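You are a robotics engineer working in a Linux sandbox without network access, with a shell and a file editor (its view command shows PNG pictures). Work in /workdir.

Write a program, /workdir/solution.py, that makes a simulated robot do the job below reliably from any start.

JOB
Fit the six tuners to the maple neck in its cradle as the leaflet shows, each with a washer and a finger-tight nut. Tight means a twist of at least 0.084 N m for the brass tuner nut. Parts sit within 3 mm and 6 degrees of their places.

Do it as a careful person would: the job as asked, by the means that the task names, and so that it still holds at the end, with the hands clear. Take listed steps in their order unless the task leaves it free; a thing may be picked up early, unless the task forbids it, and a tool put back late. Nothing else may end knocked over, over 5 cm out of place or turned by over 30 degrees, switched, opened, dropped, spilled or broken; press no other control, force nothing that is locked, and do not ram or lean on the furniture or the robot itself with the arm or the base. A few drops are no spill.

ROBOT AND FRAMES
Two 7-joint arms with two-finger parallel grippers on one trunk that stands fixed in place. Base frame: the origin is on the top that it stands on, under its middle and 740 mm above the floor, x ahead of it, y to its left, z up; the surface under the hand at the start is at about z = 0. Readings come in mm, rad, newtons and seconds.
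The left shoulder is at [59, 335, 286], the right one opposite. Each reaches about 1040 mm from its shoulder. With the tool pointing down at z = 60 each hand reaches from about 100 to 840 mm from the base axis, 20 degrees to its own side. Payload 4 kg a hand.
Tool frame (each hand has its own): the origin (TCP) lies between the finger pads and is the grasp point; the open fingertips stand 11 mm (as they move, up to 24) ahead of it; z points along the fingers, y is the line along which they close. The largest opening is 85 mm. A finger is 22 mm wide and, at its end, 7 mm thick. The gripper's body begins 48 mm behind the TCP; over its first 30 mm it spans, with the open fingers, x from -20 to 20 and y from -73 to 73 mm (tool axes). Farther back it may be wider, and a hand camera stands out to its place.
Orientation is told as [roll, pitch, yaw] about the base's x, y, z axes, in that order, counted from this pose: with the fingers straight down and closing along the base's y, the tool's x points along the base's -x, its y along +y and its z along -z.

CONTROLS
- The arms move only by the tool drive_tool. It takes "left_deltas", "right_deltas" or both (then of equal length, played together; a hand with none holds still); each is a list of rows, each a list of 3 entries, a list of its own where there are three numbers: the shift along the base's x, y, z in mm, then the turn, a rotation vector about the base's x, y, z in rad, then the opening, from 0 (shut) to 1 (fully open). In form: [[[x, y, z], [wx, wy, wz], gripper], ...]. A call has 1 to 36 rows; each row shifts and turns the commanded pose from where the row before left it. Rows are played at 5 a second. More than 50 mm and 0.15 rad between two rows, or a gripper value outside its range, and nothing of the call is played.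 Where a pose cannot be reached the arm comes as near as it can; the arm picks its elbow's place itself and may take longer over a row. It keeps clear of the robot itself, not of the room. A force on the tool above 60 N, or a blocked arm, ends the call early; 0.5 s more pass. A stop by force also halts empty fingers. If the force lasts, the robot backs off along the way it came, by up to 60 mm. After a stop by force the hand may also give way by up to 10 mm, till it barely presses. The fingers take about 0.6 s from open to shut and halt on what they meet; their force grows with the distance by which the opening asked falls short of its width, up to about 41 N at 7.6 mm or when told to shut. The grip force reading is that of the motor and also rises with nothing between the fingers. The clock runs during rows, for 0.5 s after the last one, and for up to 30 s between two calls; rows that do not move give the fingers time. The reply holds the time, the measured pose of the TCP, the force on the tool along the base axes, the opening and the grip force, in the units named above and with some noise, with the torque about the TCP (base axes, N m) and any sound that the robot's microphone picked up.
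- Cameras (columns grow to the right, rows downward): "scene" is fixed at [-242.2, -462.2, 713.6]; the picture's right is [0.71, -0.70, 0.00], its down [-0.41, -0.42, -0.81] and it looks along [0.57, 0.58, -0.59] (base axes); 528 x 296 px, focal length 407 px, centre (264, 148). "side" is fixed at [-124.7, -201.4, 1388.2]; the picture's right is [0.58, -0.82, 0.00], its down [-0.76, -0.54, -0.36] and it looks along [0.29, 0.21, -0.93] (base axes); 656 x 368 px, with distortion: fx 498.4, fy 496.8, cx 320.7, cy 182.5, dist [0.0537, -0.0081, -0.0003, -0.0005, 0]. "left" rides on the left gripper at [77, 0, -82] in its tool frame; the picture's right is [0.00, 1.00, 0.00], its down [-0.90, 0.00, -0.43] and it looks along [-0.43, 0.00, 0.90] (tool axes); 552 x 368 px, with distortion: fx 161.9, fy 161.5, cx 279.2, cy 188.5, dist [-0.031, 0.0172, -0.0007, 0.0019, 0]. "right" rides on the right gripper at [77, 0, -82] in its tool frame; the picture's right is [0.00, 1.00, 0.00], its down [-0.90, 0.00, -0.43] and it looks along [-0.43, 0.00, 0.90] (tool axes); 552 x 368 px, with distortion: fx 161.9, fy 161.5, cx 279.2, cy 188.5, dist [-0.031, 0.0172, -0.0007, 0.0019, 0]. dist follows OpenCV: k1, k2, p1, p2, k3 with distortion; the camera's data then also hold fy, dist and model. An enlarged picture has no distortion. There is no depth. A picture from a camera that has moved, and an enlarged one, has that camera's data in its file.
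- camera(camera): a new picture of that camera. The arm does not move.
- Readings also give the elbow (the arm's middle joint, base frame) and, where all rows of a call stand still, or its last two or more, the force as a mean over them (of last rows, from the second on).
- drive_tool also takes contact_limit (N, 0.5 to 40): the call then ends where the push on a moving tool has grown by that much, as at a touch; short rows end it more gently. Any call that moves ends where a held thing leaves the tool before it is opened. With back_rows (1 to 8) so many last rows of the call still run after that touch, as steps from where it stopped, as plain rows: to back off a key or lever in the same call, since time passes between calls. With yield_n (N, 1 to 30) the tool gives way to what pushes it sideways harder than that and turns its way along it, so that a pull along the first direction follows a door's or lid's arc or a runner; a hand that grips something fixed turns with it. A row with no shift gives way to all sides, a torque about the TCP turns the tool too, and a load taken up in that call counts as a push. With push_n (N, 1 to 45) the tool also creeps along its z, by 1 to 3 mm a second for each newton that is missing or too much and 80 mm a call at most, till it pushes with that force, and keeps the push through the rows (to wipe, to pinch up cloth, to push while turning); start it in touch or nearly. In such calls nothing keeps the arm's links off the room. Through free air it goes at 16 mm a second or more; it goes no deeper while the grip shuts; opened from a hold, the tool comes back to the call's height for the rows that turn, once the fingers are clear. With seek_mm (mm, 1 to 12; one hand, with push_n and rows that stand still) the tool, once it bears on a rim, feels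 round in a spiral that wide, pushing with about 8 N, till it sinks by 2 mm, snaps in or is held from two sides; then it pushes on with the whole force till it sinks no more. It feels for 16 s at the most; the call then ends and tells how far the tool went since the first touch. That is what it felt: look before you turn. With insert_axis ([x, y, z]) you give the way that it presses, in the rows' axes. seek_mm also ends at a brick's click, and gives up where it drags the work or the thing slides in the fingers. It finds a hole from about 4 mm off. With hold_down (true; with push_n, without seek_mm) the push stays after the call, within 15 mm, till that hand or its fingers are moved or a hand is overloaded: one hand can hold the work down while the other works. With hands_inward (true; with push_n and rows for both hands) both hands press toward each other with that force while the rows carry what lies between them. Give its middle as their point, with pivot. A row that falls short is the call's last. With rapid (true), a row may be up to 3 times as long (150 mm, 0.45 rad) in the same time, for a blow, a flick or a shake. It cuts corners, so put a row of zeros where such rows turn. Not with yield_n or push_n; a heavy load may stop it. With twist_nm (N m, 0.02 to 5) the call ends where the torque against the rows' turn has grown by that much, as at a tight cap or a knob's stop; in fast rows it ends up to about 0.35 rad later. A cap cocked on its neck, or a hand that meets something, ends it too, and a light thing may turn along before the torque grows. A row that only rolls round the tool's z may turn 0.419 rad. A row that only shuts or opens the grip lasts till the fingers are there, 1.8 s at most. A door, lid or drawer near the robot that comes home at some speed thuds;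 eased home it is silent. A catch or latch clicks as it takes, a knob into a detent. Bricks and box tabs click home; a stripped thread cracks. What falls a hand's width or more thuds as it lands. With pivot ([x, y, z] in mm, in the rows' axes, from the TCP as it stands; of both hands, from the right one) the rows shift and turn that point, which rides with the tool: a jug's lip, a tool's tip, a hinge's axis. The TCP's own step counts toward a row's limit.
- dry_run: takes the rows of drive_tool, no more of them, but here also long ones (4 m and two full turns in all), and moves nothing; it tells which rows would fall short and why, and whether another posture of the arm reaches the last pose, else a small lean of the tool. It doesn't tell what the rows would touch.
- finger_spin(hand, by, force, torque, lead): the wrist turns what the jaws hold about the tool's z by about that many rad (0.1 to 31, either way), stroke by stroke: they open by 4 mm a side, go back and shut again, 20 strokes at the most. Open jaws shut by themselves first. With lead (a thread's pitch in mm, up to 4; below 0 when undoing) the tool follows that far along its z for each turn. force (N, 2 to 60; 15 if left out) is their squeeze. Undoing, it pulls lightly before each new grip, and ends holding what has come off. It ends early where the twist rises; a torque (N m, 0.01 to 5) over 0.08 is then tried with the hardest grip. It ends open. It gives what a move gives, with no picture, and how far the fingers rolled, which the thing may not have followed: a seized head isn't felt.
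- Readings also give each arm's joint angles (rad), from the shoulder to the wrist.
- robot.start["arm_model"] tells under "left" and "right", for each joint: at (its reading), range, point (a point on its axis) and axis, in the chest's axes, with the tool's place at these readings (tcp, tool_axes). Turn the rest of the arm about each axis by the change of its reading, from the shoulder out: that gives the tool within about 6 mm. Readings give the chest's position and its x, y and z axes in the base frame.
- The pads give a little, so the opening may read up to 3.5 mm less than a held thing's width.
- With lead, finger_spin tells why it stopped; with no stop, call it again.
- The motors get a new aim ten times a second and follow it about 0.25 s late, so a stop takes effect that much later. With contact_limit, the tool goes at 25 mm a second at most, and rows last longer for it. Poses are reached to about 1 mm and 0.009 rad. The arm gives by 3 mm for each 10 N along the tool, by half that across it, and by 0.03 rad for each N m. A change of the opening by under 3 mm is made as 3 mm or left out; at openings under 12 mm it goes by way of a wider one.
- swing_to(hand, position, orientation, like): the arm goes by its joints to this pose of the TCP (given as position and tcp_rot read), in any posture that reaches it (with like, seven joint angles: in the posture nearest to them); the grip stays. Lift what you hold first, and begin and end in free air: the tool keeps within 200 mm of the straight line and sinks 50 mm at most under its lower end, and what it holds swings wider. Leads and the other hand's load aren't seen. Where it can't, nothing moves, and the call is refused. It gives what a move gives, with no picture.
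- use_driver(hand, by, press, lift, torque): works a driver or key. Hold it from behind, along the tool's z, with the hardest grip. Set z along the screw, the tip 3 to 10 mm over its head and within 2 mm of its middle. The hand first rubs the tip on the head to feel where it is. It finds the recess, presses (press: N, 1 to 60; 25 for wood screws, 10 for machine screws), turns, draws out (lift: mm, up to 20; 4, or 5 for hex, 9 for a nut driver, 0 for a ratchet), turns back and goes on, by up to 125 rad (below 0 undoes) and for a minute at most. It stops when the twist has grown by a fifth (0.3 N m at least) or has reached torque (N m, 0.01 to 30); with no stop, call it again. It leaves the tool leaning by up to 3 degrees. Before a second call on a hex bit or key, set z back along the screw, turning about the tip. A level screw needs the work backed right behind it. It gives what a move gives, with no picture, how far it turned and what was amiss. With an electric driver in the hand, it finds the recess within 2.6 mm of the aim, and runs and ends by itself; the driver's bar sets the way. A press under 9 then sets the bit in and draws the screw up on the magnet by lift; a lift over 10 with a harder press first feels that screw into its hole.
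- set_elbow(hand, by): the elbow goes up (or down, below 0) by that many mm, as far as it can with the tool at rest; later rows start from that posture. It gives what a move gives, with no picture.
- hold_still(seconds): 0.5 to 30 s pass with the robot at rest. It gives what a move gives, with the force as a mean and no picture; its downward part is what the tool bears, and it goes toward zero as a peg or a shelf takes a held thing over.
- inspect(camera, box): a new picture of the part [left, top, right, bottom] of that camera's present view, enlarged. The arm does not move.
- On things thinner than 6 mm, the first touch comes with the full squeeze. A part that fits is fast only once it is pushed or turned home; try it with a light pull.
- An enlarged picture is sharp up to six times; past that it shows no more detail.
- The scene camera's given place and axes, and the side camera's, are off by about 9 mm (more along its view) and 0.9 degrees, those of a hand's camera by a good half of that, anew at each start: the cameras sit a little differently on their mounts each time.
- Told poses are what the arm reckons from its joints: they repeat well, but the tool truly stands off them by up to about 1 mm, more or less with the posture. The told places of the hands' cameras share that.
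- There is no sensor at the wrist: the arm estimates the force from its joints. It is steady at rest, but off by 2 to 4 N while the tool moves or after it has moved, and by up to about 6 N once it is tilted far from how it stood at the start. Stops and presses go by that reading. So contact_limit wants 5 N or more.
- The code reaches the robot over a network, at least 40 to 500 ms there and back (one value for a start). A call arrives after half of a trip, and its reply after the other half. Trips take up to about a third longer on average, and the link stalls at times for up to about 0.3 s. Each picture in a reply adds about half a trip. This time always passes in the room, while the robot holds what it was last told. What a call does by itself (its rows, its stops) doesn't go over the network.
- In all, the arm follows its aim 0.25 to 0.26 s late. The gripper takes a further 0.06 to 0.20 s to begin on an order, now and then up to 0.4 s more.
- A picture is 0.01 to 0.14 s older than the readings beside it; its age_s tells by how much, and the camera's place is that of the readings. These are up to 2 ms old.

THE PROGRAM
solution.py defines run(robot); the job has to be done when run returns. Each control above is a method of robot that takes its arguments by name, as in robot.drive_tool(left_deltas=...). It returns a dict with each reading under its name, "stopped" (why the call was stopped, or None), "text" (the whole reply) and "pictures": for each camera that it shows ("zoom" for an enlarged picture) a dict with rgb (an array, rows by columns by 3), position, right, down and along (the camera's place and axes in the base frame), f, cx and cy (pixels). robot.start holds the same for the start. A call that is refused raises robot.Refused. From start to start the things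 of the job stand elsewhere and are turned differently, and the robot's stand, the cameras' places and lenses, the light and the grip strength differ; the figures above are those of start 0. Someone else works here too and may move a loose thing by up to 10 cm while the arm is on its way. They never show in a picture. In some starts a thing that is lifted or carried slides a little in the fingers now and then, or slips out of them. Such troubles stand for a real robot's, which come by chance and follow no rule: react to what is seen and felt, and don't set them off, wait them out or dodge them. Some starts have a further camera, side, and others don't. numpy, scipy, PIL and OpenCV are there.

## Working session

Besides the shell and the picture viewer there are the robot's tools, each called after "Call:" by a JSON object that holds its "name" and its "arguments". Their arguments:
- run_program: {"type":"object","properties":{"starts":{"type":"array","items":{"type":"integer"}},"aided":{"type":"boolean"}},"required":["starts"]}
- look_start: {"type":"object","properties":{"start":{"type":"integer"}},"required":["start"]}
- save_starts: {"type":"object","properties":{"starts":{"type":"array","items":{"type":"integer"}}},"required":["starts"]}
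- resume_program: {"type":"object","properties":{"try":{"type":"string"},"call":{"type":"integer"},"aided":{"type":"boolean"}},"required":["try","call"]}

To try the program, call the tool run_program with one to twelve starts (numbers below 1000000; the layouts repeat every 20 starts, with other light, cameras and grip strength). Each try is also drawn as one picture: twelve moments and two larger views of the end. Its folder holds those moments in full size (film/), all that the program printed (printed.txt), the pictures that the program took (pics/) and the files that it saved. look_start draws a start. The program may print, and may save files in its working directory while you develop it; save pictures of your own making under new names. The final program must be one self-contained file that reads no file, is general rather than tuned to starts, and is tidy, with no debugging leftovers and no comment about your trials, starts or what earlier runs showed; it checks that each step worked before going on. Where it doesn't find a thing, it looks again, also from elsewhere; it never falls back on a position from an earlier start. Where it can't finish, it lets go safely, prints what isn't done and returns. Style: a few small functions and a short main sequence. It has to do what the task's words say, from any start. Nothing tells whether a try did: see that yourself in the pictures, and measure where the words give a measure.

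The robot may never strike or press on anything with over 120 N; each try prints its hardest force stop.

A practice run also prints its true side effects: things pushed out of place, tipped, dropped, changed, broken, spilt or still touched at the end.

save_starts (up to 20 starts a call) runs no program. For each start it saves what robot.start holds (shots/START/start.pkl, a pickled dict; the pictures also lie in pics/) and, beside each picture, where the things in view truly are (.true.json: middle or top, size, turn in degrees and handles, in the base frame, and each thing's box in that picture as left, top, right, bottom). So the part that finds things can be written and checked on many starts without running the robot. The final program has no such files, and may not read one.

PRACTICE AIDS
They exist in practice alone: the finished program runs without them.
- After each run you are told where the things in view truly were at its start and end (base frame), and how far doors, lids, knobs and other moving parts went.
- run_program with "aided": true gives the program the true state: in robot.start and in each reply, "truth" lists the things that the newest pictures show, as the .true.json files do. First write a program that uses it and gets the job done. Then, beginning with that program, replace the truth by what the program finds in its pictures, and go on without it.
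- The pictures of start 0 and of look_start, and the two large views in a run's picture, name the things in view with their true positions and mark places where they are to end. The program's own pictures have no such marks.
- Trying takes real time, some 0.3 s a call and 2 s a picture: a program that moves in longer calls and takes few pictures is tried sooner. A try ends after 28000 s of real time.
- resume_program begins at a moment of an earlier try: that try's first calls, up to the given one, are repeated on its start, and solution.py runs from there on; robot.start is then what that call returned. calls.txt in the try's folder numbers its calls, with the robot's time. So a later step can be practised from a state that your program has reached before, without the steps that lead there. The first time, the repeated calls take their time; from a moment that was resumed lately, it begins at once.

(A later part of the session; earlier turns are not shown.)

```bash
cd /workdir && sed -n 1,420p solution.py
```

```text
"""Fits six tuners to a guitar neck: tuners into the nest, neck over the posts, washers, nuts.

Lengths are in mm, angles in rad, and poses are 4 x 4 matrices in the base frame. Things are found
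by laying the edges of their shapes over the pictures of the hand cameras.
"""
import itertools
from collections import namedtuple
from contextlib import suppress
from functools import partial

import cv2
import numpy as np
from numpy.linalg import inv, norm
from scipy import fft, ndimage
from scipy.sparse.csgraph import dijkstra
from scipy.spatial import KDTree
from scipy.spatial.transform import Rotation

DEG = np.pi / 180
UP = np.array([0., 0., 1.])


class Trouble(Exception):
    """A step did not work out."""


# ---------------------------------------------------------------- poses

def pose(x=0., y=0., z=0., yaw=0., pitch=0., roll=0.):
    matrix = np.eye(4)
    matrix[:3, :3] = Rotation.from_euler('xyz', [roll, pitch, yaw]).as_matrix()
    matrix[:3, 3] = x, y, z
    return matrix


def place(frame, points):
    return np.asarray(points, float) @ frame[:3, :3].T + frame[:3, 3]


def moved(frame, by):
    return pose(*by) @ frame


def yaw_of(frame):
    return np.arctan2(-frame[0, 1], frame[1, 1])


def turn_between(a, b):
    return Rotation.from_matrix(b[:3, :3] @ a[:3, :3].T).as_rotvec()


def lean(frame):
    """The angle between a pose's z axis and the vertical."""
    return np.arccos(np.clip(frame[2, 2], -1, 1))


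def apart(a, b):
    """Distance between two poses, seen from above."""
    return norm(a[:2, 3] - b[:2, 3])


# ---------------------------------------------------------------- shapes
# A shape takes the eye's place in its own frame and gives its edges: pairs of close points.

def line(*corners, step=2.5):
    edges = []
    for a, b in zip(np.array(corners[:-1], float), np.array(corners[1:], float)):
        count = max(1, round(norm(b - a) / step))
        at = a + np.outer((np.arange(count) + 1) / (count + 1), b - a)
        edges.append(np.stack([at, at + .1 * (b - a) / norm(b - a)], 1))
    return np.concatenate(edges)


def flat(corners, z, step=2.5):
    return line(*[(x, y, z) for x, y in corners], step=step)


def ring(x, y, z, radius, count=16, stretch=1., squareness=2.):
    angle = (np.arange(count)[:, None] + [.5, .51]) * 2 * np.pi / count
    cos, sin = np.cos(angle), np.sin(angle)
    radius = radius / (abs(cos) ** squareness + abs(sin) ** squareness) ** (1 / squareness)
    return np.stack([x + radius * cos, y + stretch * radius * sin, z + 0 * angle], -1)


def rod(a, b, radius, eye):
    side = np.cross(np.subtract(b, a), eye - a)
    side *= radius / norm(side)
    return np.concatenate([line(a + side, b + side), line(a - side, b - side)])


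def slab(x, y, low, high, radius, bevel=0., stretch=1., squareness=2.):
    """Points on a rounded, upright solid."""
    layers = (low, radius - bevel), (low + bevel, radius), (high - bevel, radius), (high, radius - bevel)
    return np.concatenate([ring(x, y, z, size, 48, stretch, squareness)[:, 0] for z, size in layers])


def silhouette(points, eye, step=2.5):
    """The outline of a convex solid."""
    ahead = points.mean(0) - eye
    seen = (points - eye) @ np.linalg.svd(ahead[None])[2][1:].T / ((points - eye) @ ahead)[:, None]
    hull = cv2.convexHull(np.float32(1e5 * seen), returnPoints=False).ravel()
    corners = points[np.r_[hull, hull[0]]]
    run = np.r_[0, np.cumsum(norm(np.diff(corners, axis=0), axis=1))]
    at = np.arange(step / 2, run[-1], step)[:, None] + [0, .1]
    return np.stack([np.interp(at, run, column) for column in corners.T], -1)


def both_sides(edges, axis):
    return np.concatenate([edges, edges * np.where(np.arange(3) == axis, -1, 1)])


def finger_shape(eye):
    """The open fingers and the palm, in the tool frame."""
    side = [(10.93, y, z) for y, z in ((44.3, 0), (44.3, -27.03), (49.54, -27.03), (49.54, 7.23), (44.3, 7.23))]
    return both_sides(np.concatenate([
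        line(*side[:2], step=4), line(*side[1:3], step=1.3), line(*side[2:4], step=3), line(*side[3:], step=1.7),
        line((7.6, 55.77, -16), (7.6, 55.77, -26)),
        line((-10.93, 42.85, 4), (-10.93, 42.85, -26), step=3),
        line((6, 42.85, 10.4), (-6, 42.85, 10.4), step=3),
        line((10.15, 8, -49.17), (10.15, 14.5, -49.17), step=1.1)]), 1)


def nest_shape(eye):
    """The top of the blue nest; the origin is at its middle."""
    corners = [(0, -67.5), (43, -67.5)]
    for y in (-42, 0, 42):
        corners += [(43, y - 7.9), (35.5, y - 7.9), (35.5, y - 11), (12.5, y - 11), (12.5, y + 11),
                    (35.5, y + 11), (35.5, y - 1.1), (43, y - 1.1)]
    return both_sides(flat(corners + [(43, 69.5), (0, 69.5)], 0, 5), 0)


TREBLE, BASS = 1, -1  # the side of the post that the shaft lies on
SEATS = {(side, row): pose(-22 * side, 1.5 + 42 * row, -6, np.pi * (side == TREBLE))
         for side in (TREBLE, BASS) for row in (-1, 0, 1)}  # the tuners' poses in the nest
KEY = slab(35.2, 6, 2.35, 8.65, 8.5, 1, 1.24, 3.1)
HOUSING = slab(2, 1.5, 0, 11, 10.8, 1.3, .972, 20)
LID = flat([(12.2, -8.9), (12.2, 11.9), (-7.4, 11.9), (-7.4, -8.9), (12.2, -8.9)], 11, 3.5)
KNOB = slab(0, 0, 42.6, 44.7, 3, 1)
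MIDDLE = 16, 0, 15


def tuner_body(side):
    """Key, shaft and housing; the origin is under the post and x points to the key."""
    def shape(eye):
        eye = eye * [1, side, 1]
        return np.concatenate([silhouette(KEY, eye), silhouette(HOUSING, eye, 6), LID,
                               rod((15, 6, 5.6), (26, 6, 5.6), 2.15, eye)]) * [1, side, 1]
    return shape


def post_shape(eye):
    return np.concatenate([silhouette(KNOB, eye, 1.7), ring(0, 0, 44.7, 2, 8), rod((0, 0, 26), (0, 0, 33), 4, eye)])


def tuner_shape(side):
    def shape(eye):
        return np.concatenate([tuner_body(side)(eye), post_shape(eye), rod((0, 0, 13), (0, 0, 21), 4.5, eye)])
    return shape


def box_faces(low, high, bevel):
    """The middle, the normal and the rim of each face of a box."""
    middle, half = np.add(low, high) / 2, np.subtract(high, low) / 2
    for normal in np.r_[np.eye(3), -np.eye(3)]:
        at, u, v = middle + normal * half, np.roll(normal, 1) * (half - bevel), np.roll(normal, 2) * (half - bevel)
        yield at, normal, line(at + u + v, at + u - v, at - u - v, at - u + v, at + u + v, step=3)


def is_behind(points, eye, low, high):
    ends = (np.array([low, high])[:, None] - points) / (eye - points + 1e-9)
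    return np.maximum(ends.min(0).max(1), 0) < ends.max(0).min(1)


PARTS = np.array([  # boxes round a tuner's housing, key, shaft and post
    [(-8.5, -8.7, .2), (12.8, 11.3, 10.8)], [(26.6, -4.6, 2.4), (43.8, 16.6, 8.6)],
    [(12.8, 3.8, 3.3), (26.4, 8.2, 7.8)], [(-4, -4, 11), (4, 4, 44.7)]])
FACES = list(box_faces(*PARTS[0], .9))
RODS = [((13, 6, 5.6), (26, 6, 5.6), 2.15), ((0, 0, 11), (0, 0, 22), 4.6),
        ((0, 0, 23), (0, 0, 33), 3.7), ((0, 0, 34), (0, 0, 44), 2.85)]


def fallen_shape(side):
    """A tuner from any side. Faces that are seen at a slant mirror the mat, so they are left out."""
    def shape(eye):
        eye = eye * [1, side, 1]
        edges = np.concatenate(
            [silhouette(KEY, eye, 2), silhouette(KNOB * (.72, .72, 1), eye)]
            + [rim for at, normal, rim in FACES if (eye - at) @ normal > .35 * norm(eye - at)]
            + [rod(a, b, radius, eye) for a, b, radius in RODS
               if abs(np.sign(np.subtract(b, a)) @ eye) < .93 * norm(eye)])
        hidden = np.any([is_behind(edges[:, 0], eye, low + 2, high - 2) for low, high in PARTS[:2]], 0)
        return edges[~hidden] * [1, side, 1]
    return shape


HOLES = [(x, y) for x in (-22, 22) for y in (42, 0, -42)]  # the easiest to reach comes last
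HEAD = (28, -68), (37, -59), (36.7, 2), (39, 73), (29, 81), (-12, 71), (-39, 61), (-36.7, 2), (-37, -59), (-28, -68)


def outline_shape(eye):
    """The rim of the headstock's face; the origin is amid the holes and y points to the tip."""
    return flat(HEAD, 0, 8)


def head_shape(eye):
    return np.concatenate([outline_shape(eye)] + [ring(x, y, 0, 5.1, 12) for x, y in HOLES])


def posts_shape(eye):
    """The headstock with the posts through it."""
    feet = [np.array([x, y, -25.]) for x, y in HOLES]
    return np.concatenate([outline_shape(eye)] + [post_shape(eye - foot) + foot for foot in feet])


def neck_shape(eye):
    sides = both_sides(line((21.5, -92, 14), (27.5, -537, 14), step=10), 0)
    dots = [ring(0, y, 14, 3, 8) for y in (-175.5, -234.5, -287, -334)]
    return np.concatenate([head_shape(eye), sides] + dots)


WASHER = slab(0, 0, -1.6, 0, 8)  # the origin is on the top face, as for the nut
NUT = np.array([(7.5 * np.cos(a), 7.5 * np.sin(a), z) for z in (0, -6) for a in np.arange(7) * 60 * DEG])


def washer_rim(eye):
    return silhouette(WASHER, eye, 1.8)


def washer_shape(eye):
    return np.concatenate([washer_rim(eye), ring(0, 0, 0, 4.35)])


def nut_shape(eye):
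    return np.concatenate([silhouette(NUT, eye, 2.5), line(*NUT[:7]), ring(0, 0, 0, 4.35)])


def standing_nut_shape(eye):
    """A nut that stands on a flat; the origin is on the upper flat and x runs along the bore."""
    corners = (NUT[:, [2, 0, 1]] + (3, 0, -6.5)) * (1.15, 1, 1)
    return np.concatenate([silhouette(corners, eye, 1.5)] + [line(*corners[[i, i + 7]], step=1) for i in (1, 2)])


def corner_shape(spread, span, thickness=0.):
    """A board's corner at the origin. Its sides run to either side of x, off it by the angle spread."""
    def shape(eye):
        sides = [pose(yaw=way * spread)[:3, :2] * (1, way) for way in (-1, 1)]
        return np.concatenate([line(*np.outer(span, side[:, 0]) + UP * z, step=span[1] / 30) for side in sides
                               for z in ((0, -thickness) if eye @ side[:, 1] > 0 else (0,))])
    return shape


def board_shape(eye):
    """The rim of the rack's board."""
    return flat([(-37.5, -125), (37.5, -125), (37.5, 125), (-37.5, 125), (-37.5, -125)], -10, 4)


def rack_shape(eye):
    """The six washers and six nuts on their pegs; the origin is amid them."""
    pegs = itertools.product(((-21, 0, 8), (21, 4.4, 6.9)), range(-100, 101, 40))
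    return np.concatenate([ring(x, y, z, radius, 10) for (x, z, rim), y in pegs for radius in (rim, 4.35)])

# ---------------------------------------------------------------- seeing

FAINT = .05  # an edge counts half if the brightness changes by this share per pixel
Sighting = namedtuple('Sighting', 'score pose shape')


def score_of(sighting):
    return sighting.score


def camera_pose(picture):
    matrix = pose(*picture['position'])
    axes = np.column_stack([picture['right'], picture['down'], picture['along']])
    matrix[:3, :3] = Rotation.from_matrix(axes).as_matrix()
    return matrix


class View:
    """An undistorted picture with the pose of its camera."""

    def __init__(self, picture, camera):
        self.camera = camera
        self.focal, self.centre = picture['f'], np.array([picture['cx'], picture['cy']]) - .5
        self.image = picture['rgb'].astype(np.float32) + 20
        self.free = np.pad(np.ones(np.subtract(self.image.shape[:2], 6), np.uint8), 3)

    def hide(self, frame, *spans):
        """Leaves out what lies behind a box."""
        corners = self.pixels(frame, list(itertools.product(*spans))).astype(np.int32)
        cv2.fillConvexPoly(self.free, cv2.convexHull(corners), 0)

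    def eye(self, frame):
        return place(inv(frame), self.camera[:3, 3])

    def pixels(self, frame, points):
        ahead = place(inv(self.camera) @ frame, points)
        return self.centre + self.focal * ahead[..., :2] / np.maximum(ahead[..., 2:], 1)

    def shows(self, pixels):
        cells = np.clip(pixels, 0, np.subtract(self.free.shape[::-1], 1)).astype(int)
        return self.free[cells[..., 1], cells[..., 0]] > 0

    def colours(self, pixels):
        return cv2.remap(self.image, pixels.astype(np.float32), None, cv2.INTER_LINEAR,
                         borderMode=cv2.BORDER_REPLICATE)


def edge_field(view, frame, ticks):
    """Edges on the frame's xy plane, as complex numbers of twice their normal's angle."""
    fine = np.add.outer(ticks, np.array([-.25, .25]) * (ticks[1] - ticks[0])).ravel()
    pixels = view.pixels(frame, np.stack(np.meshgrid(fine, fine, 0.), -1)[:, :, 0])
    image = np.log(cv2.resize(view.colours(pixels), (len(ticks),) * 2, interpolation=cv2.INTER_AREA))
    slope = (cv2.Sobel(image, -1, 1, 0) + 1j * cv2.Sobel(image, -1, 0, 1)) / 8
    field = (slope ** 2).sum(2) * view.shows(pixels[::2, ::2])
    return ndimage.gaussian_filter(field / (abs(field) + FAINT ** 2), .7).astype(np.complex64)


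def search(view, guesses, frame, reach, count=1):
    """Slides each guess (shape, pose) over the frame's xy plane; gives the best matches."""
    eye, outlines = view.eye(frame), []
    grain = max(.7, min(1.3, reach / 25))
    for shape, guess in guesses:
        edges = place(inv(frame) @ guess, shape(view.eye(guess)))
        outlines.append((eye + (edges - eye) * eye[2] / (eye[2] - edges[..., 2:]))[..., :2])
    size = fft.next_fast_len(2 * int((reach + max(abs(o).max() for o in outlines)) / grain) + 4)
    ticks = (np.arange(size) - size // 2) * grain
    field = fft.fft2(edge_field(view, frame, ticks))
    best, winner = np.zeros((size, size)), np.zeros((size, size), int)
    for index, outline in enumerate(outlines):
        stamp = np.zeros((size, size), np.complex64)
        cells = np.round(outline[:, 0] / grain).astype(int)
        normal = (outline[:, 1] - outline[:, 0]) @ [1j, -1]
        np.add.at(stamp, (cells[:, 1], cells[:, 0]), (normal / abs(normal)) ** 2 / len(cells))
        score = fft.ifft2(field * fft.fft2(stamp).conj()).real
        winner[score > best] = index
        best = np.maximum(best, score)
    best[np.hypot(*np.meshgrid(ticks, ticks)) > reach] = 0
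    rows, columns = np.nonzero((best == ndimage.maximum_filter(best, int(12 / grain))) & (best > 0))
    found = []
    for i in np.argsort(-best[rows, columns])[:count]:
        shape, guess = guesses[winner[rows[i], columns[i]]]
        shift = frame[:3, :2] @ ticks[[columns[i], rows[i]]]
        found.append(Sighting(best[rows[i], columns[i]], moved(guess, shift), shape))
    return found


def nearby_edges(view, pixels, blur):
    """For each edge of a shape: its normal, the way to the picture's edge and how clear that is."""
    along = pixels[:, 1] - pixels[:, 0]
    along /= norm(along, axis=1, keepdims=True) + 1e-9
    normal = along[:, ::-1] * [-1, 1]
    steps = np.arange(-np.ceil(3 * blur) - 1, np.ceil(3 * blur) + 1.1, .5)
    across = pixels[:, :1] + normal[:, None] * steps[:, None]
    profiles = np.array([view.colours(across + k * along[:, None]) for k in (-1.5, 0, 1.5)])
    profiles /= profiles.mean((0, 2), keepdims=True)
    slope = ((profiles[:, :, 2:] - profiles[:, :, :-2]).mean(0) ** 2).sum(2)
    askew = ((profiles[2] - profiles[0])[:, 2:-2] ** 2).sum(2)
    peak = (slope[:, 1:-1] >= slope[:, :-2]) & (slope[:, 1:-1] > slope[:, 2:])
    strength = slope[:, 1:-1] / (slope[:, 1:-1] + askew / 4 + FAINT ** 2)
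    weight = peak * strength ** 2 * np.exp(-.5 * (steps[2:-2] / blur) ** 2)
    offset = weight @ steps[2:-2] / (weight.sum(1) + 1e-9)
    return normal, offset, weight.max(1) * view.shows(pixels[:, 0])


def clarity(view, shape, frame):
    """How well a picture shows a shape that is roughly at a pose."""
    return nearby_edges(view, view.pixels(frame, shape(view.eye(frame))), 3)[2].mean()


def fit(views, shape, start, spread, slack=1.5):
    """Refines a pose in one or more pictures; spread tells how far x, y, z, yaw, pitch and roll may be off."""
    change, probes = np.zeros(6), np.diag([.1, .1, .1, .001, .001, .001])
    for coarseness in np.r_[np.linspace(1, 0, 8), 0, 0, 0]:
        frame, matrix, vector, scores = start @ pose(*change), np.eye(6), np.zeros(6), []
        for view in views:
            edges = shape(view.eye(frame))
            scale = view.focal / norm(view.eye(frame) - edges[:, 0].mean(0))
            blur = max(1, .2 * scale) ** (1 - coarseness) * max(1, slack * scale) ** coarseness
            pixels = view.pixels(frame, edges)
            normal, offset, weight = nearby_edges(view, pixels, blur)
            shifts = [view.pixels(start @ pose(*change + p), edges[:, 0]) - pixels[:, 0] for p in probes]
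            slopes = (np.array(shifts) * normal).sum(2).T / probes.diagonal()
            weighted = (slopes * spread).T * weight / blur ** 2
            matrix += weighted @ (slopes * spread)
            vector += weighted @ (offset + slopes @ change)
            scores.append(weight.sum() / max(view.shows(pixels[:, 0]).sum(), .6 * len(weight)))
        change = spread * np.linalg.solve(matrix, vector)
    return Sighting(np.mean(scores), start @ pose(*change), shape)

# ---------------------------------------------------------------- the arms

FULL = 85.      # widest opening
WRIST = 310.    # the wrist joint lies this far behind the TCP
UPPER_ARM, FOREARM = 421., 315.
CRUISE = 112.   # a TCP this high clears everything on the mat
FLIP = pose(pitch=np.pi)
HEADINGS = np.arange(24) * 15 * DEG
FINGER = (0, 0), (7, 0), (0, 9), (14, 11), (0, 20), (14, 24), (0, 36), (28, 42)  # outward and back from the tip
HULL = np.array([  # balls round the hand: x, y, z, radius
    (0, 30, -45, 22), (0, -30, -45, 22), (0, 0, -90, 45), (84, 0, -92, 32),
    (35, 0, -165, 55), (0, 0, -230, 50), (0, 0, -300, 55)], float)


def fingertips(width):
    """How far the fingertips lie ahead of the TCP."""
    return np.sqrt(56.5 ** 2 - (width / 2 - 5.5) ** 2) - 32.5


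def tool(tip, heading, tilt=0., width=11.):
    """The pose with the fingertips at tip. The camera looks along heading; tilt leans the wrist that way."""
    return pose(*tip, heading, tilt) @ FLIP @ pose(z=-fingertips(width))


def tilt_of(frame):
    return np.arcsin(frame[2, 0])


def straight(a, b, stride=40.):
    shift, turn = b[:3, 3] - a[:3, 3], turn_between(a, b)
```

Call:
{"name": "run_program", "arguments": {"starts": [116,117,118,119,120,121,122,123,124,125], "aided": false}}

```text
start 116: the program ran to its end; ended at 1368 s after 658 calls; force stops 0; side effects: none; picture: runs/056_start116/film.png
truly, at the start (base frame, mm): fretted maple neck middle [369.0, 312.0, 15.0], turned -90.0 degrees; bass side tuner middle [-19.0, 678.0, 22.0], turned 162.0 degrees; tuner washer middle [252.0, 460.0, 21.0], turned -92.0 degrees; bass side tuner middle [8.0, 598.0, 22.0], turned 57.0 degrees; tuner washer middle [250.0, 420.0, 21.0], turned -92.0 degrees; bass side tuner middle [207.0, 819.0, 22.0], turned -26.0 degrees; tuner washer middle [248.0, 380.0, 21.0], turned -92.0 degrees; treble side tuner middle [272.0, 555.0, 22.0], turned -42.0 degrees; tuner washer middle [247.0, 340.0, 21.0], turned -92.0 degrees; treble side tuner middle [131.0, 773.0, 22.0], turned 60.0 degrees; tuner washer middle [245.0, 300.0, 21.0], turned -92.0 degrees; treble side tuner middle [129.0, 917.0, 22.0], turned 148.0 degrees; tuner washer middle [243.0, 260.0, 21.0], turned -92.0 degrees; brass tuner nut middle [294.0, 458.0, 23.0], turned -92.0 degrees; brass tuner nut middle [292.0, 418.0, 23.0], turned -92.0 degrees; brass tuner nut middle [290.0, 378.0, 23.0], turned -92.0 degrees
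truly, at the end (base frame, mm): fretted maple neck middle [157.0, 368.0, 40.0], turned -90.0 degrees; bass side tuner middle [196.0, 593.0, 36.0], turned -92.0 degrees; tuner washer middle [179.0, 555.0, 40.0], turned -94.0 degrees; bass side tuner middle [196.0, 551.0, 36.0], turned -91.0 degrees; tuner washer middle [179.0, 597.0, 40.0], turned -92.0 degrees; bass side tuner middle [196.0, 635.0, 36.0], turned -92.0 degrees; tuner washer middle [179.0, 639.0, 40.0], turned -87.0 degrees; treble side tuner middle [117.0, 594.0, 36.0], turned -92.0 degrees; tuner washer middle [135.0, 555.0, 40.0], turned -89.0 degrees; treble side tuner middle [118.0, 636.0, 36.0], turned -92.0 degrees; tuner washer middle [135.0, 597.0, 40.0], turned -92.0 degrees; treble side tuner middle [118.0, 552.0, 36.0], turned -93.0 degrees; tuner washer middle [135.0, 639.0, 40.0], turned -90.0 degrees; brass tuner nut middle [179.0, 555.0, 44.0], turned -122.0 degrees; brass tuner nut middle [179.0, 597.0, 44.0], turned -122.0 degrees; brass tuner nut middle [179.0, 639.0, 44.0], turned -123.0 degrees
All six tuners are fitted.

start 117: the program ran to its end; ended at 1220 s after 648 calls; force stops 0; side effects: none; picture: runs/056_start117/film.png
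truly, at the start (base frame, mm): fretted maple neck middle [417.0, 298.0, 15.0], turned -90.0 degrees; bass side tuner middle [297.0, 463.0, 22.0], turned -67.0 degrees; tuner washer middle [288.0, 364.0, 21.0], turned -86.0 degrees; bass side tuner middle [305.0, 645.0, 22.0], turned -68.0 degrees; tuner washer middle [290.0, 325.0, 21.0], turned -86.0 degrees; bass side tuner middle [194.0, 759.0, 22.0], turned 104.0 degrees; tuner washer middle [293.0, 285.0, 21.0], turned -86.0 degrees; treble side tuner middle [63.0, 588.0, 22.0], turned 118.0 degrees; tuner washer middle [295.0, 245.0, 21.0], turned -86.0 degrees; treble side tuner middle [278.0, 766.0, 22.0], turned 83.0 degrees; tuner washer middle [298.0, 205.0, 21.0], turned -86.0 degrees; treble side tuner middle [343.0, 901.0, 22.0], turned -64.0 degrees; tuner washer middle [300.0, 165.0, 21.0], turned -86.0 degrees; brass tuner nut middle [329.0, 367.0, 23.0], turned -86.0 degrees; brass tuner nut middle [332.0, 327.0, 23.0], turned -86.0 degrees; brass tuner nut middle [335.0, 287.0, 23.0], turned -86.0 degrees
truly, at the end (base frame, mm): fretted maple neck middle [207.0, 318.0, 40.0], turned -90.0 degrees; bass side tuner middle [246.0, 501.0, 36.0], turned -92.0 degrees; tuner washer middle [229.0, 505.0, 40.0], turned -94.0 degrees; bass side tuner middle [246.0, 543.0, 36.0], turned -92.0 degrees; tuner washer middle [229.0, 547.0, 40.0], turned -111.0 degrees; bass side tuner middle [246.0, 585.0, 36.0], turned -92.0 degrees; tuner washer middle [229.0, 589.0, 40.0], turned -94.0 degrees; treble side tuner middle [167.0, 544.0, 36.0], turned -93.0 degrees; tuner washer middle [185.0, 505.0, 40.0], turned -61.0 degrees; treble side tuner middle [168.0, 586.0, 36.0], turned -90.0 degrees; tuner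 washer middle [185.0, 547.0, 40.0], turned -98.0 degrees; treble side tuner middle [167.0, 502.0, 36.0], turned -92.0 degrees; tuner washer middle [185.0, 589.0, 40.0], turned -83.0 degrees; brass tuner nut middle [229.0, 505.0, 44.0], turned -127.0 degrees; brass tuner nut middle [229.0, 547.0, 44.0], turned -127.0 degrees; brass tuner nut middle [229.0, 589.0, 44.0], turned -128.0 degrees
All six tuners are fitted.

start 118: the program ran to its end; ended at 1592 s after 669 calls; force stops 0; side effects: none; picture: runs/056_start118/film.png
truly, at the start (base frame, mm): fretted maple neck middle [428.0, 382.0, 15.0], turned -89.0 degrees; bass side tuner middle [131.0, 750.0, 22.0], turned 46.0 degrees; tuner washer middle [305.0, 419.0, 21.0], turned -91.0 degrees; bass side tuner middle [48.0, 627.0, 22.0], turned 99.0 degrees; tuner washer middle [304.0, 379.0, 21.0], turned -91.0 degrees; bass side tuner middle [337.0, 661.0, 22.0], turned 140.0 degrees; tuner washer middle [303.0, 339.0, 21.0], turned -91.0 degrees; treble side tuner middle [248.0, 795.0, 22.0], turned -140.0 degrees; tuner washer middle [302.0, 299.0, 21.0], turned -91.0 degrees; treble side tuner middle [341.0, 495.0, 22.0], turned 86.0 degrees; tuner washer middle [301.0, 259.0, 21.0], turned -91.0 degrees; treble side tuner middle [78.0, 870.0, 22.0], turned 53.0 degrees; tuner washer middle [300.0, 219.0, 21.0], turned -91.0 degrees; brass tuner nut middle [347.0, 418.0, 23.0], turned -91.0 degrees; brass tuner nut middle [346.0, 378.0, 23.0], turned -91.0 degrees; brass tuner nut middle [345.0, 338.0, 23.0], turned -91.0 degrees
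truly, at the end (base frame, mm): fretted maple neck middle [207.0, 368.0, 40.0], turned -90.0 degrees; bass side tuner middle [246.0, 593.0, 36.0], turned -91.0 degrees; tuner washer middle [229.0, 555.0, 40.0], turned -50.0 degrees; bass side tuner middle [246.0, 551.0, 36.0], turned -90.0 degrees; tuner washer middle [229.0, 597.0, 40.0], turned -109.0 degrees; bass side tuner middle [246.0, 635.0, 36.0], turned -90.0 degrees; tuner washer middle [229.0, 639.0, 40.0], turned -86.0 degrees; treble side tuner middle [167.0, 593.0, 36.0], turned -90.0 degrees; tuner washer middle [185.0, 555.0, 40.0], turned -99.0 degrees; treble side tuner middle [168.0, 552.0, 36.0], turned -93.0 degrees; tuner washer middle [185.0, 597.0, 40.0], turned -79.0 degrees; treble side tuner middle [168.0, 636.0, 36.0], turned -92.0 degrees; tuner washer middle [185.0, 639.0, 40.0], turned -95.0 degrees; brass tuner nut middle [229.0, 555.0, 44.0], turned -131.0 degrees; brass tuner nut middle [229.0, 597.0, 44.0], turned -133.0 degrees; brass tuner nut middle [229.0, 639.0, 44.0], turned -132.0 degrees
All six tuners are fitted.

start 119: the program ran to its end; ended at 1741 s after 753 calls; force stops 0; side effects: none; picture: runs/056_start119/film.png
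truly, at the start (base frame, mm): fretted maple neck middle [433.0, -19.0, 15.0], turned -90.0 degrees; bass side tuner middle [211.0, 480.0, 22.0], turned 125.0 degrees; tuner washer middle [312.0, 132.0, 21.0], turned -94.0 degrees; bass side tuner middle [314.0, 529.0, 22.0], turned -14.0 degrees; tuner washer middle [310.0, 92.0, 21.0], turned -94.0 degrees; bass side tuner middle [491.0, 489.0, 22.0], turned -117.0 degrees; tuner washer middle [307.0, 52.0, 21.0], turned -94.0 degrees; treble side tuner middle [351.0, 309.0, 22.0], turned 10.0 degrees; tuner washer middle [305.0, 12.0, 21.0], turned -94.0 degrees; treble side tuner middle [205.0, 588.0, 22.0], turned 123.0 degrees; tuner washer middle [302.0, -28.0, 21.0], turned -94.0 degrees; treble side tuner middle [280.0, 393.0, 22.0], turned 19.0 degrees; tuner washer middle [300.0, -68.0, 21.0], turned -94.0 degrees; brass tuner nut middle [354.0, 129.0, 23.0], turned -94.0 degrees; brass tuner nut middle [352.0, 89.0, 23.0], turned -94.0 degrees; brass tuner nut middle [349.0, 49.0, 23.0], turned -94.0 degrees
truly, at the end (base frame, mm): fretted maple neck middle [208.0, 68.0, 40.0], turned -90.0 degrees; bass side tuner middle [246.0, 252.0, 36.0], turned -90.0 degrees; tuner washer middle [230.0, 255.0, 40.0], turned -132.0 degrees; bass side tuner middle [246.0, 293.0, 36.0], turned -93.0 degrees; tuner washer middle [229.0, 297.0, 40.0], turned 161.0 degrees; bass side tuner middle [246.0, 336.0, 36.0], turned -90.0 degrees; tuner washer middle [229.0, 339.0, 40.0], turned -92.0 degrees; treble side tuner middle [168.0, 336.0, 36.0], turned -91.0 degrees; tuner washer middle [185.0, 255.0, 40.0], turned -106.0 degrees; treble side tuner middle [168.0, 294.0, 36.0], turned -91.0 degrees; tuner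 washer middle [185.0, 297.0, 40.0], turned -90.0 degrees; treble side tuner middle [168.0, 252.0, 36.0], turned -91.0 degrees; tuner washer middle [185.0, 339.0, 40.0], turned -92.0 degrees; brass tuner nut middle [229.0, 255.0, 44.0], turned 1.0 degrees; brass tuner nut middle [229.0, 297.0, 44.0], turned 74.0 degrees; brass tuner nut middle [229.0, 339.0, 44.0], turned -119.0 degrees
Setback: a part slipped out of the fingers.
Setback: a part slipped out of the fingers.
All six tuners are fitted.

start 120: the program ran to its end; ended at 1520 s after 685 calls; force stops 0; side effects: none; picture: runs/056_start120/film.png
truly, at the start (base frame, mm): fretted maple neck middle [415.0, 75.0, 15.0], turned -89.0 degrees; bass side tuner middle [321.0, 302.0, 22.0], turned -135.0 degrees; tuner washer middle [296.0, 123.0, 21.0], turned -93.0 degrees; bass side tuner middle [321.0, 428.0, 22.0], turned -177.0 degrees; tuner washer middle [294.0, 83.0, 21.0], turned -93.0 degrees; bass side tuner middle [175.0, 526.0, 22.0], turned -33.0 degrees; tuner washer middle [292.0, 43.0, 21.0], turned -93.0 degrees; treble side tuner middle [291.0, 615.0, 22.0], turned -121.0 degrees; tuner washer middle [290.0, 3.0, 21.0], turned -93.0 degrees; treble side tuner middle [264.0, 557.0, 22.0], turned -76.0 degrees; tuner washer middle [288.0, -37.0, 21.0], turned -93.0 degrees; treble side tuner middle [129.0, 399.0, 22.0], turned -150.0 degrees; tuner washer middle [286.0, -77.0, 21.0], turned -93.0 degrees; brass tuner nut middle [338.0, 121.0, 23.0], turned -93.0 degrees; brass tuner nut middle [336.0, 81.0, 23.0], turned -93.0 degrees; brass tuner nut middle [334.0, 41.0, 23.0], turned -93.0 degrees
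truly, at the end (base frame, mm): fretted maple neck middle [209.0, 68.0, 40.0], turned -90.0 degrees; bass side tuner middle [246.0, 251.0, 36.0], turned -92.0 degrees; tuner washer middle [229.0, 255.0, 40.0], turned 56.0 degrees; bass side tuner middle [246.0, 293.0, 36.0], turned -90.0 degrees; tuner washer middle [229.0, 297.0, 40.0], turned -136.0 degrees; bass side tuner middle [246.0, 335.0, 36.0], turned -92.0 degrees; tuner washer middle [229.0, 339.0, 40.0], turned -91.0 degrees; treble side tuner middle [168.0, 294.0, 36.0], turned -91.0 degrees; tuner washer middle [185.0, 255.0, 40.0], turned -107.0 degrees; treble side tuner middle [167.0, 336.0, 36.0], turned -90.0 degrees; tuner washer middle [185.0, 298.0, 40.0], turned -85.0 degrees; treble side tuner middle [168.0, 252.0, 36.0], turned -91.0 degrees; tuner washer middle [185.0, 339.0, 40.0], turned -86.0 degrees; brass tuner nut middle [229.0, 255.0, 44.0], turned -19.0 degrees; brass tuner nut middle [229.0, 297.0, 44.0], turned 58.0 degrees; brass tuner nut middle [229.0, 339.0, 44.0], turned -139.0 degrees
All six tuners are fitted.

start 121: the program ran to its end; ended at 1347 s after 640 calls; force stops 0; side effects: none; picture: runs/056_start121/film.png
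truly, at the start (base frame, mm): fretted maple neck middle [419.0, 314.0, 15.0], turned -89.0 degrees; bass side tuner middle [328.0, 489.0, 22.0], turned 105.0 degrees; tuner washer middle [284.0, 368.0, 21.0], turned -91.0 degrees; bass side tuner middle [318.0, 752.0, 22.0], turned 155.0 degrees; tuner washer middle [284.0, 328.0, 21.0], turned -91.0 degrees; bass side tuner middle [41.0, 733.0, 22.0], turned -78.0 degrees; tuner washer middle [284.0, 288.0, 21.0], turned -91.0 degrees; treble side tuner middle [164.0, 876.0, 22.0], turned 53.0 degrees; tuner washer middle [283.0, 248.0, 21.0], turned -91.0 degrees; treble side tuner middle [109.0, 633.0, 22.0], turned 178.0 degrees; tuner washer middle [283.0, 208.0, 21.0], turned -91.0 degrees; treble side tuner middle [338.0, 844.0, 22.0], turned -168.0 degrees; tuner washer middle [283.0, 168.0, 21.0], turned -91.0 degrees; brass tuner nut middle [326.0, 367.0, 23.0], turned -91.0 degrees; brass tuner nut middle [326.0, 327.0, 23.0], turned -91.0 degrees; brass tuner nut middle [326.0, 287.0, 23.0], turned -91.0 degrees
truly, at the end (base frame, mm): fretted maple neck middle [207.0, 317.0, 40.0], turned -90.0 degrees; bass side tuner middle [246.0, 501.0, 36.0], turned -91.0 degrees; tuner washer middle [229.0, 505.0, 40.0], turned -87.0 degrees; bass side tuner middle [246.0, 543.0, 36.0], turned -90.0 degrees; tuner washer middle [229.0, 547.0, 40.0], turned -100.0 degrees; bass side tuner middle [246.0, 585.0, 36.0], turned -93.0 degrees; tuner washer middle [229.0, 589.0, 40.0], turned -91.0 degrees; treble side tuner middle [168.0, 502.0, 36.0], turned -93.0 degrees; tuner washer middle [185.0, 505.0, 40.0], turned -74.0 degrees; treble side tuner middle [168.0, 544.0, 36.0], turned -92.0 degrees;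 tuner washer middle [185.0, 547.0, 40.0], turned -89.0 degrees; treble side tuner middle [168.0, 586.0, 36.0], turned -93.0 degrees; tuner washer middle [185.0, 589.0, 40.0], turned -89.0 degrees; brass tuner nut middle [229.0, 505.0, 44.0], turned -148.0 degrees; brass tuner nut middle [229.0, 547.0, 44.0], turned -147.0 degrees; brass tuner nut middle [229.0, 589.0, 44.0], turned -149.0 degrees
All six tuners are fitted.

start 122: the program ran to its end; ended at 1721 s after 871 calls; force stops 0; side effects: none; picture: runs/056_start122/film.png
truly, at the start (base frame, mm): fretted maple neck middle [371.0, 273.0, 15.0], turned -91.0 degrees; bass side tuner middle [125.0, 690.0, 22.0], turned -101.0 degrees; tuner washer middle [249.0, 440.0, 21.0], turned -93.0 degrees; bass side tuner middle [282.0, 821.0, 22.0], turned -79.0 degrees; tuner washer middle [247.0, 400.0, 21.0], turned -93.0 degrees; bass side tuner middle [272.0, 513.0, 22.0], turned 125.0 degrees; tuner washer middle [245.0, 360.0, 21.0], turned -93.0 degrees; treble side tuner middle [-38.0, 663.0, 22.0], turned -58.0 degrees; tuner washer middle [242.0, 320.0, 21.0], turned -93.0 degrees; treble side tuner middle [242.0, 673.0, 22.0], turned 22.0 degrees; tuner washer middle [240.0, 280.0, 21.0], turned -93.0 degrees; treble side tuner middle [167.0, 822.0, 22.0], turned 161.0 degrees; tuner washer middle [238.0, 240.0, 21.0], turned -93.0 degrees; brass tuner nut middle [291.0, 438.0, 23.0], turned -93.0 degrees; brass tuner nut middle [289.0, 398.0, 23.0], turned -93.0 degrees; brass tuner nut middle [287.0, 358.0, 23.0], turned -93.0 degrees
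truly, at the end (base frame, mm): fretted maple neck middle [156.0, 318.0, 40.0], turned -90.0 degrees; bass side tuner middle [196.0, 585.0, 36.0], turned -91.0 degrees; tuner washer middle [179.0, 505.0, 40.0], turned -74.0 degrees; bass side tuner middle [196.0, 501.0, 36.0], turned -91.0 degrees; tuner washer middle [179.0, 547.0, 40.0], turned -38.0 degrees; bass side tuner middle [196.0, 543.0, 36.0], turned -91.0 degrees; tuner washer middle [179.0, 589.0, 40.0], turned -86.0 degrees; treble side tuner middle [117.0, 544.0, 36.0], turned -92.0 degrees; tuner washer middle [135.0, 505.0, 40.0], turned -80.0 degrees; treble side tuner middle [118.0, 585.0, 36.0], turned -91.0 degrees; tuner washer middle [135.0, 547.0, 40.0], turned -87.0 degrees; treble side tuner middle [118.0, 502.0, 36.0], turned -91.0 degrees; brass tuner nut middle [179.0, 505.0, 44.0], turned -107.0 degrees; brass tuner nut middle [179.0, 547.0, 44.0], turned -137.0 degrees; brass tuner nut middle [179.0, 589.0, 44.0], turned -137.0 degrees; brass tuner nut middle [135.0, 505.0, 44.0], turned -90.0 degrees
Setback: a part slipped out of the fingers.
Setback: a part slipped out of the fingers.
All six tuners are fitted.

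start 123: the program ran to its end; ended at 1595 s after 638 calls; force stops 0; side effects: none; picture: runs/056_start123/film.png
truly, at the start (base frame, mm): fretted maple neck middle [467.0, 45.0, 15.0], turned -88.0 degrees; bass side tuner middle [156.0, 302.0, 22.0], turned -153.0 degrees; tuner washer middle [346.0, 80.0, 21.0], turned -90.0 degrees; bass side tuner middle [260.0, 443.0, 22.0], turned 57.0 degrees; tuner washer middle [346.0, 40.0, 21.0], turned -90.0 degrees; bass side tuner middle [148.0, 583.0, 22.0], turned 91.0 degrees; tuner washer middle [346.0, 0.0, 21.0], turned -90.0 degrees; treble side tuner middle [374.0, 438.0, 22.0], turned -14.0 degrees; tuner washer middle [346.0, -40.0, 21.0], turned -90.0 degrees; treble side tuner middle [358.0, 190.0, 22.0], turned -47.0 degrees; tuner washer middle [346.0, -80.0, 21.0], turned -90.0 degrees; treble side tuner middle [300.0, 546.0, 22.0], turned 172.0 degrees; tuner washer middle [346.0, -120.0, 21.0], turned -90.0 degrees; brass tuner nut middle [388.0, 80.0, 23.0], turned -90.0 degrees; brass tuner nut middle [388.0, 40.0, 23.0], turned -90.0 degrees; brass tuner nut middle [388.0, 0.0, 23.0], turned -90.0 degrees
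truly, at the end (base frame, mm): fretted maple neck middle [257.0, 18.0, 40.0], turned -90.0 degrees; bass side tuner middle [297.0, 202.0, 36.0], turned -91.0 degrees; tuner washer middle [279.0, 205.0, 40.0], turned -95.0 degrees; bass side tuner middle [296.0, 243.0, 36.0], turned -91.0 degrees; tuner washer middle [279.0, 247.0, 40.0], turned -11.0 degrees; bass side tuner middle [296.0, 285.0, 36.0], turned -93.0 degrees; tuner washer middle [279.0, 289.0, 40.0], turned 40.0 degrees; treble side tuner middle [217.0, 244.0, 36.0], turned -91.0 degrees; tuner washer middle [235.0, 205.0, 40.0], turned 32.0 degrees; treble side tuner middle [217.0, 201.0, 36.0], turned -91.0 degrees; tuner washer middle [235.0, 247.0, 40.0], turned 40.0 degrees; treble side tuner middle [218.0, 286.0, 36.0], turned -92.0 degrees; tuner washer middle [235.0, 289.0, 40.0], turned 43.0 degrees; brass tuner nut middle [279.0, 206.0, 44.0], turned -132.0 degrees; brass tuner nut middle [279.0, 247.0, 44.0], turned -131.0 degrees; brass tuner nut middle [279.0, 289.0, 44.0], turned -28.0 degrees
All six tuners are fitted.

start 124: the program ran to its end; ended at 1495 s after 631 calls; force stops 0; side effects: none; picture: runs/056_start124/film.png
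truly, at the start (base frame, mm): fretted maple neck middle [412.0, 358.0, 15.0], turned -90.0 degrees; bass side tuner middle [299.0, 538.0, 22.0], turned 24.0 degrees; tuner washer middle [292.0, 377.0, 21.0], turned -89.0 degrees; bass side tuner middle [362.0, 841.0, 22.0], turned 20.0 degrees; tuner washer middle [292.0, 337.0, 21.0], turned -89.0 degrees; bass side tuner middle [382.0, 762.0, 22.0], turned -104.0 degrees; tuner washer middle [293.0, 297.0, 21.0], turned -89.0 degrees; treble side tuner middle [265.0, 852.0, 22.0], turned -105.0 degrees; tuner washer middle [293.0, 257.0, 21.0], turned -89.0 degrees; treble side tuner middle [21.0, 659.0, 22.0], turned -53.0 degrees; tuner washer middle [294.0, 217.0, 21.0], turned -89.0 degrees; treble side tuner middle [24.0, 750.0, 22.0], turned -20.0 degrees; tuner washer middle [295.0, 177.0, 21.0], turned -89.0 degrees; brass tuner nut middle [334.0, 378.0, 23.0], turned -89.0 degrees; brass tuner nut middle [334.0, 338.0, 23.0], turned -89.0 degrees; brass tuner nut middle [335.0, 298.0, 23.0], turned -89.0 degrees
truly, at the end (base frame, mm): fretted maple neck middle [207.0, 368.0, 40.0], turned -90.0 degrees; bass side tuner middle [246.0, 551.0, 36.0], turned -93.0 degrees; tuner washer middle [229.0, 555.0, 40.0], turned -95.0 degrees; bass side tuner middle [246.0, 635.0, 36.0], turned -92.0 degrees; tuner washer middle [229.0, 597.0, 40.0], turned -98.0 degrees; bass side tuner middle [246.0, 593.0, 36.0], turned -92.0 degrees; tuner washer middle [229.0, 639.0, 40.0], turned -98.0 degrees; treble side tuner middle [168.0, 635.0, 36.0], turned -91.0 degrees; tuner washer middle [185.0, 555.0, 40.0], turned -91.0 degrees; treble side tuner middle [167.0, 552.0, 36.0], turned -92.0 degrees; tuner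 washer middle [185.0, 597.0, 40.0], turned -91.0 degrees; treble side tuner middle [168.0, 593.0, 36.0], turned -91.0 degrees; tuner washer middle [185.0, 639.0, 40.0], turned -98.0 degrees; brass tuner nut middle [229.0, 555.0, 44.0], turned -142.0 degrees; brass tuner nut middle [229.0, 597.0, 44.0], turned -141.0 degrees; brass tuner nut middle [229.0, 639.0, 44.0], turned -139.0 degrees
Setback: a tuner is not where it was.
All six tuners are fitted.

start 125: the program ran to its end; ended at 1686 s after 651 calls; force stops 0; side effects: none; picture: runs/056_start125/film.png
truly, at the start (base frame, mm): fretted maple neck middle [462.0, -28.0, 15.0], turned -90.0 degrees; bass side tuner middle [153.0, 285.0, 22.0], turned 166.0 degrees; tuner washer middle [336.0, 93.0, 21.0], turned -91.0 degrees; bass side tuner middle [204.0, 554.0, 22.0], turned -8.0 degrees; tuner washer middle [335.0, 53.0, 21.0], turned -91.0 degrees; bass side tuner middle [380.0, 168.0, 22.0], turned -85.0 degrees; tuner washer middle [335.0, 13.0, 21.0], turned -91.0 degrees; treble side tuner middle [264.0, 569.0, 22.0], turned 22.0 degrees; tuner washer middle [334.0, -27.0, 21.0], turned -91.0 degrees; treble side tuner middle [278.0, 414.0, 22.0], turned 7.0 degrees; tuner washer middle [333.0, -67.0, 21.0], turned -91.0 degrees; treble side tuner middle [333.0, 428.0, 22.0], turned 180.0 degrees; tuner washer middle [333.0, -107.0, 21.0], turned -91.0 degrees; brass tuner nut middle [378.0, 92.0, 23.0], turned -91.0 degrees; brass tuner nut middle [377.0, 52.0, 23.0], turned -91.0 degrees; brass tuner nut middle [377.0, 12.0, 23.0], turned -91.0 degrees
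truly, at the end (base frame, mm): fretted maple neck middle [257.0, 18.0, 40.0], turned -90.0 degrees; bass side tuner middle [297.0, 202.0, 36.0], turned -90.0 degrees; tuner washer middle [279.0, 205.0, 40.0], turned -99.0 degrees; bass side tuner middle [296.0, 285.0, 36.0], turned -91.0 degrees; tuner washer middle [279.0, 247.0, 40.0], turned -6.0 degrees; bass side tuner middle [296.0, 243.0, 36.0], turned -91.0 degrees; tuner washer middle [279.0, 289.0, 40.0], turned 42.0 degrees; treble side tuner middle [217.0, 286.0, 36.0], turned -90.0 degrees; tuner washer middle [235.0, 205.0, 40.0], turned 35.0 degrees; treble side tuner middle [217.0, 202.0, 36.0], turned -91.0 degrees; tuner washer middle [235.0, 247.0, 40.0], turned 50.0 degrees; treble side tuner middle [217.0, 244.0, 36.0], turned -92.0 degrees; tuner washer middle [234.0, 289.0, 40.0], turned 47.0 degrees; brass tuner nut middle [279.0, 205.0, 44.0], turned -114.0 degrees; brass tuner nut middle [279.0, 247.0, 44.0], turned -115.0 degrees; brass tuner nut middle [279.0, 289.0, 44.0], turned -10.0 degrees
All six tuners are fitted.
```

```bash
cd /workdir && ls runs/056_start122 runs/056_start122/film | head -40; ls runs/056_start122/pics | tail -12; cat runs/056_start122/printed.txt | cut -c1-200 | head
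```

```text
runs/056_start122:
calls.txt
film
film.png
pics
printed.txt
solution.py

runs/056_start122/film:
00_0s.png
01_66s.png
02_104s.png
03_174s.png
04_266s.png
05_426s.png
06_589s.png
07_853s.png
08_997s.png
09_1226s.png
10_1438s.png
11_1721s.png
826_zoom.json
826_zoom.png
853_zoom.json
853_zoom.png
862_zoom.json
862_zoom.png
866_zoom.json
866_zoom.png
923_zoom.json
923_zoom.png
932_zoom.json
932_zoom.png
Setback: a part slipped out of the fingers.
Setback: a part slipped out of the fingers.
All six tuners are fitted.
```

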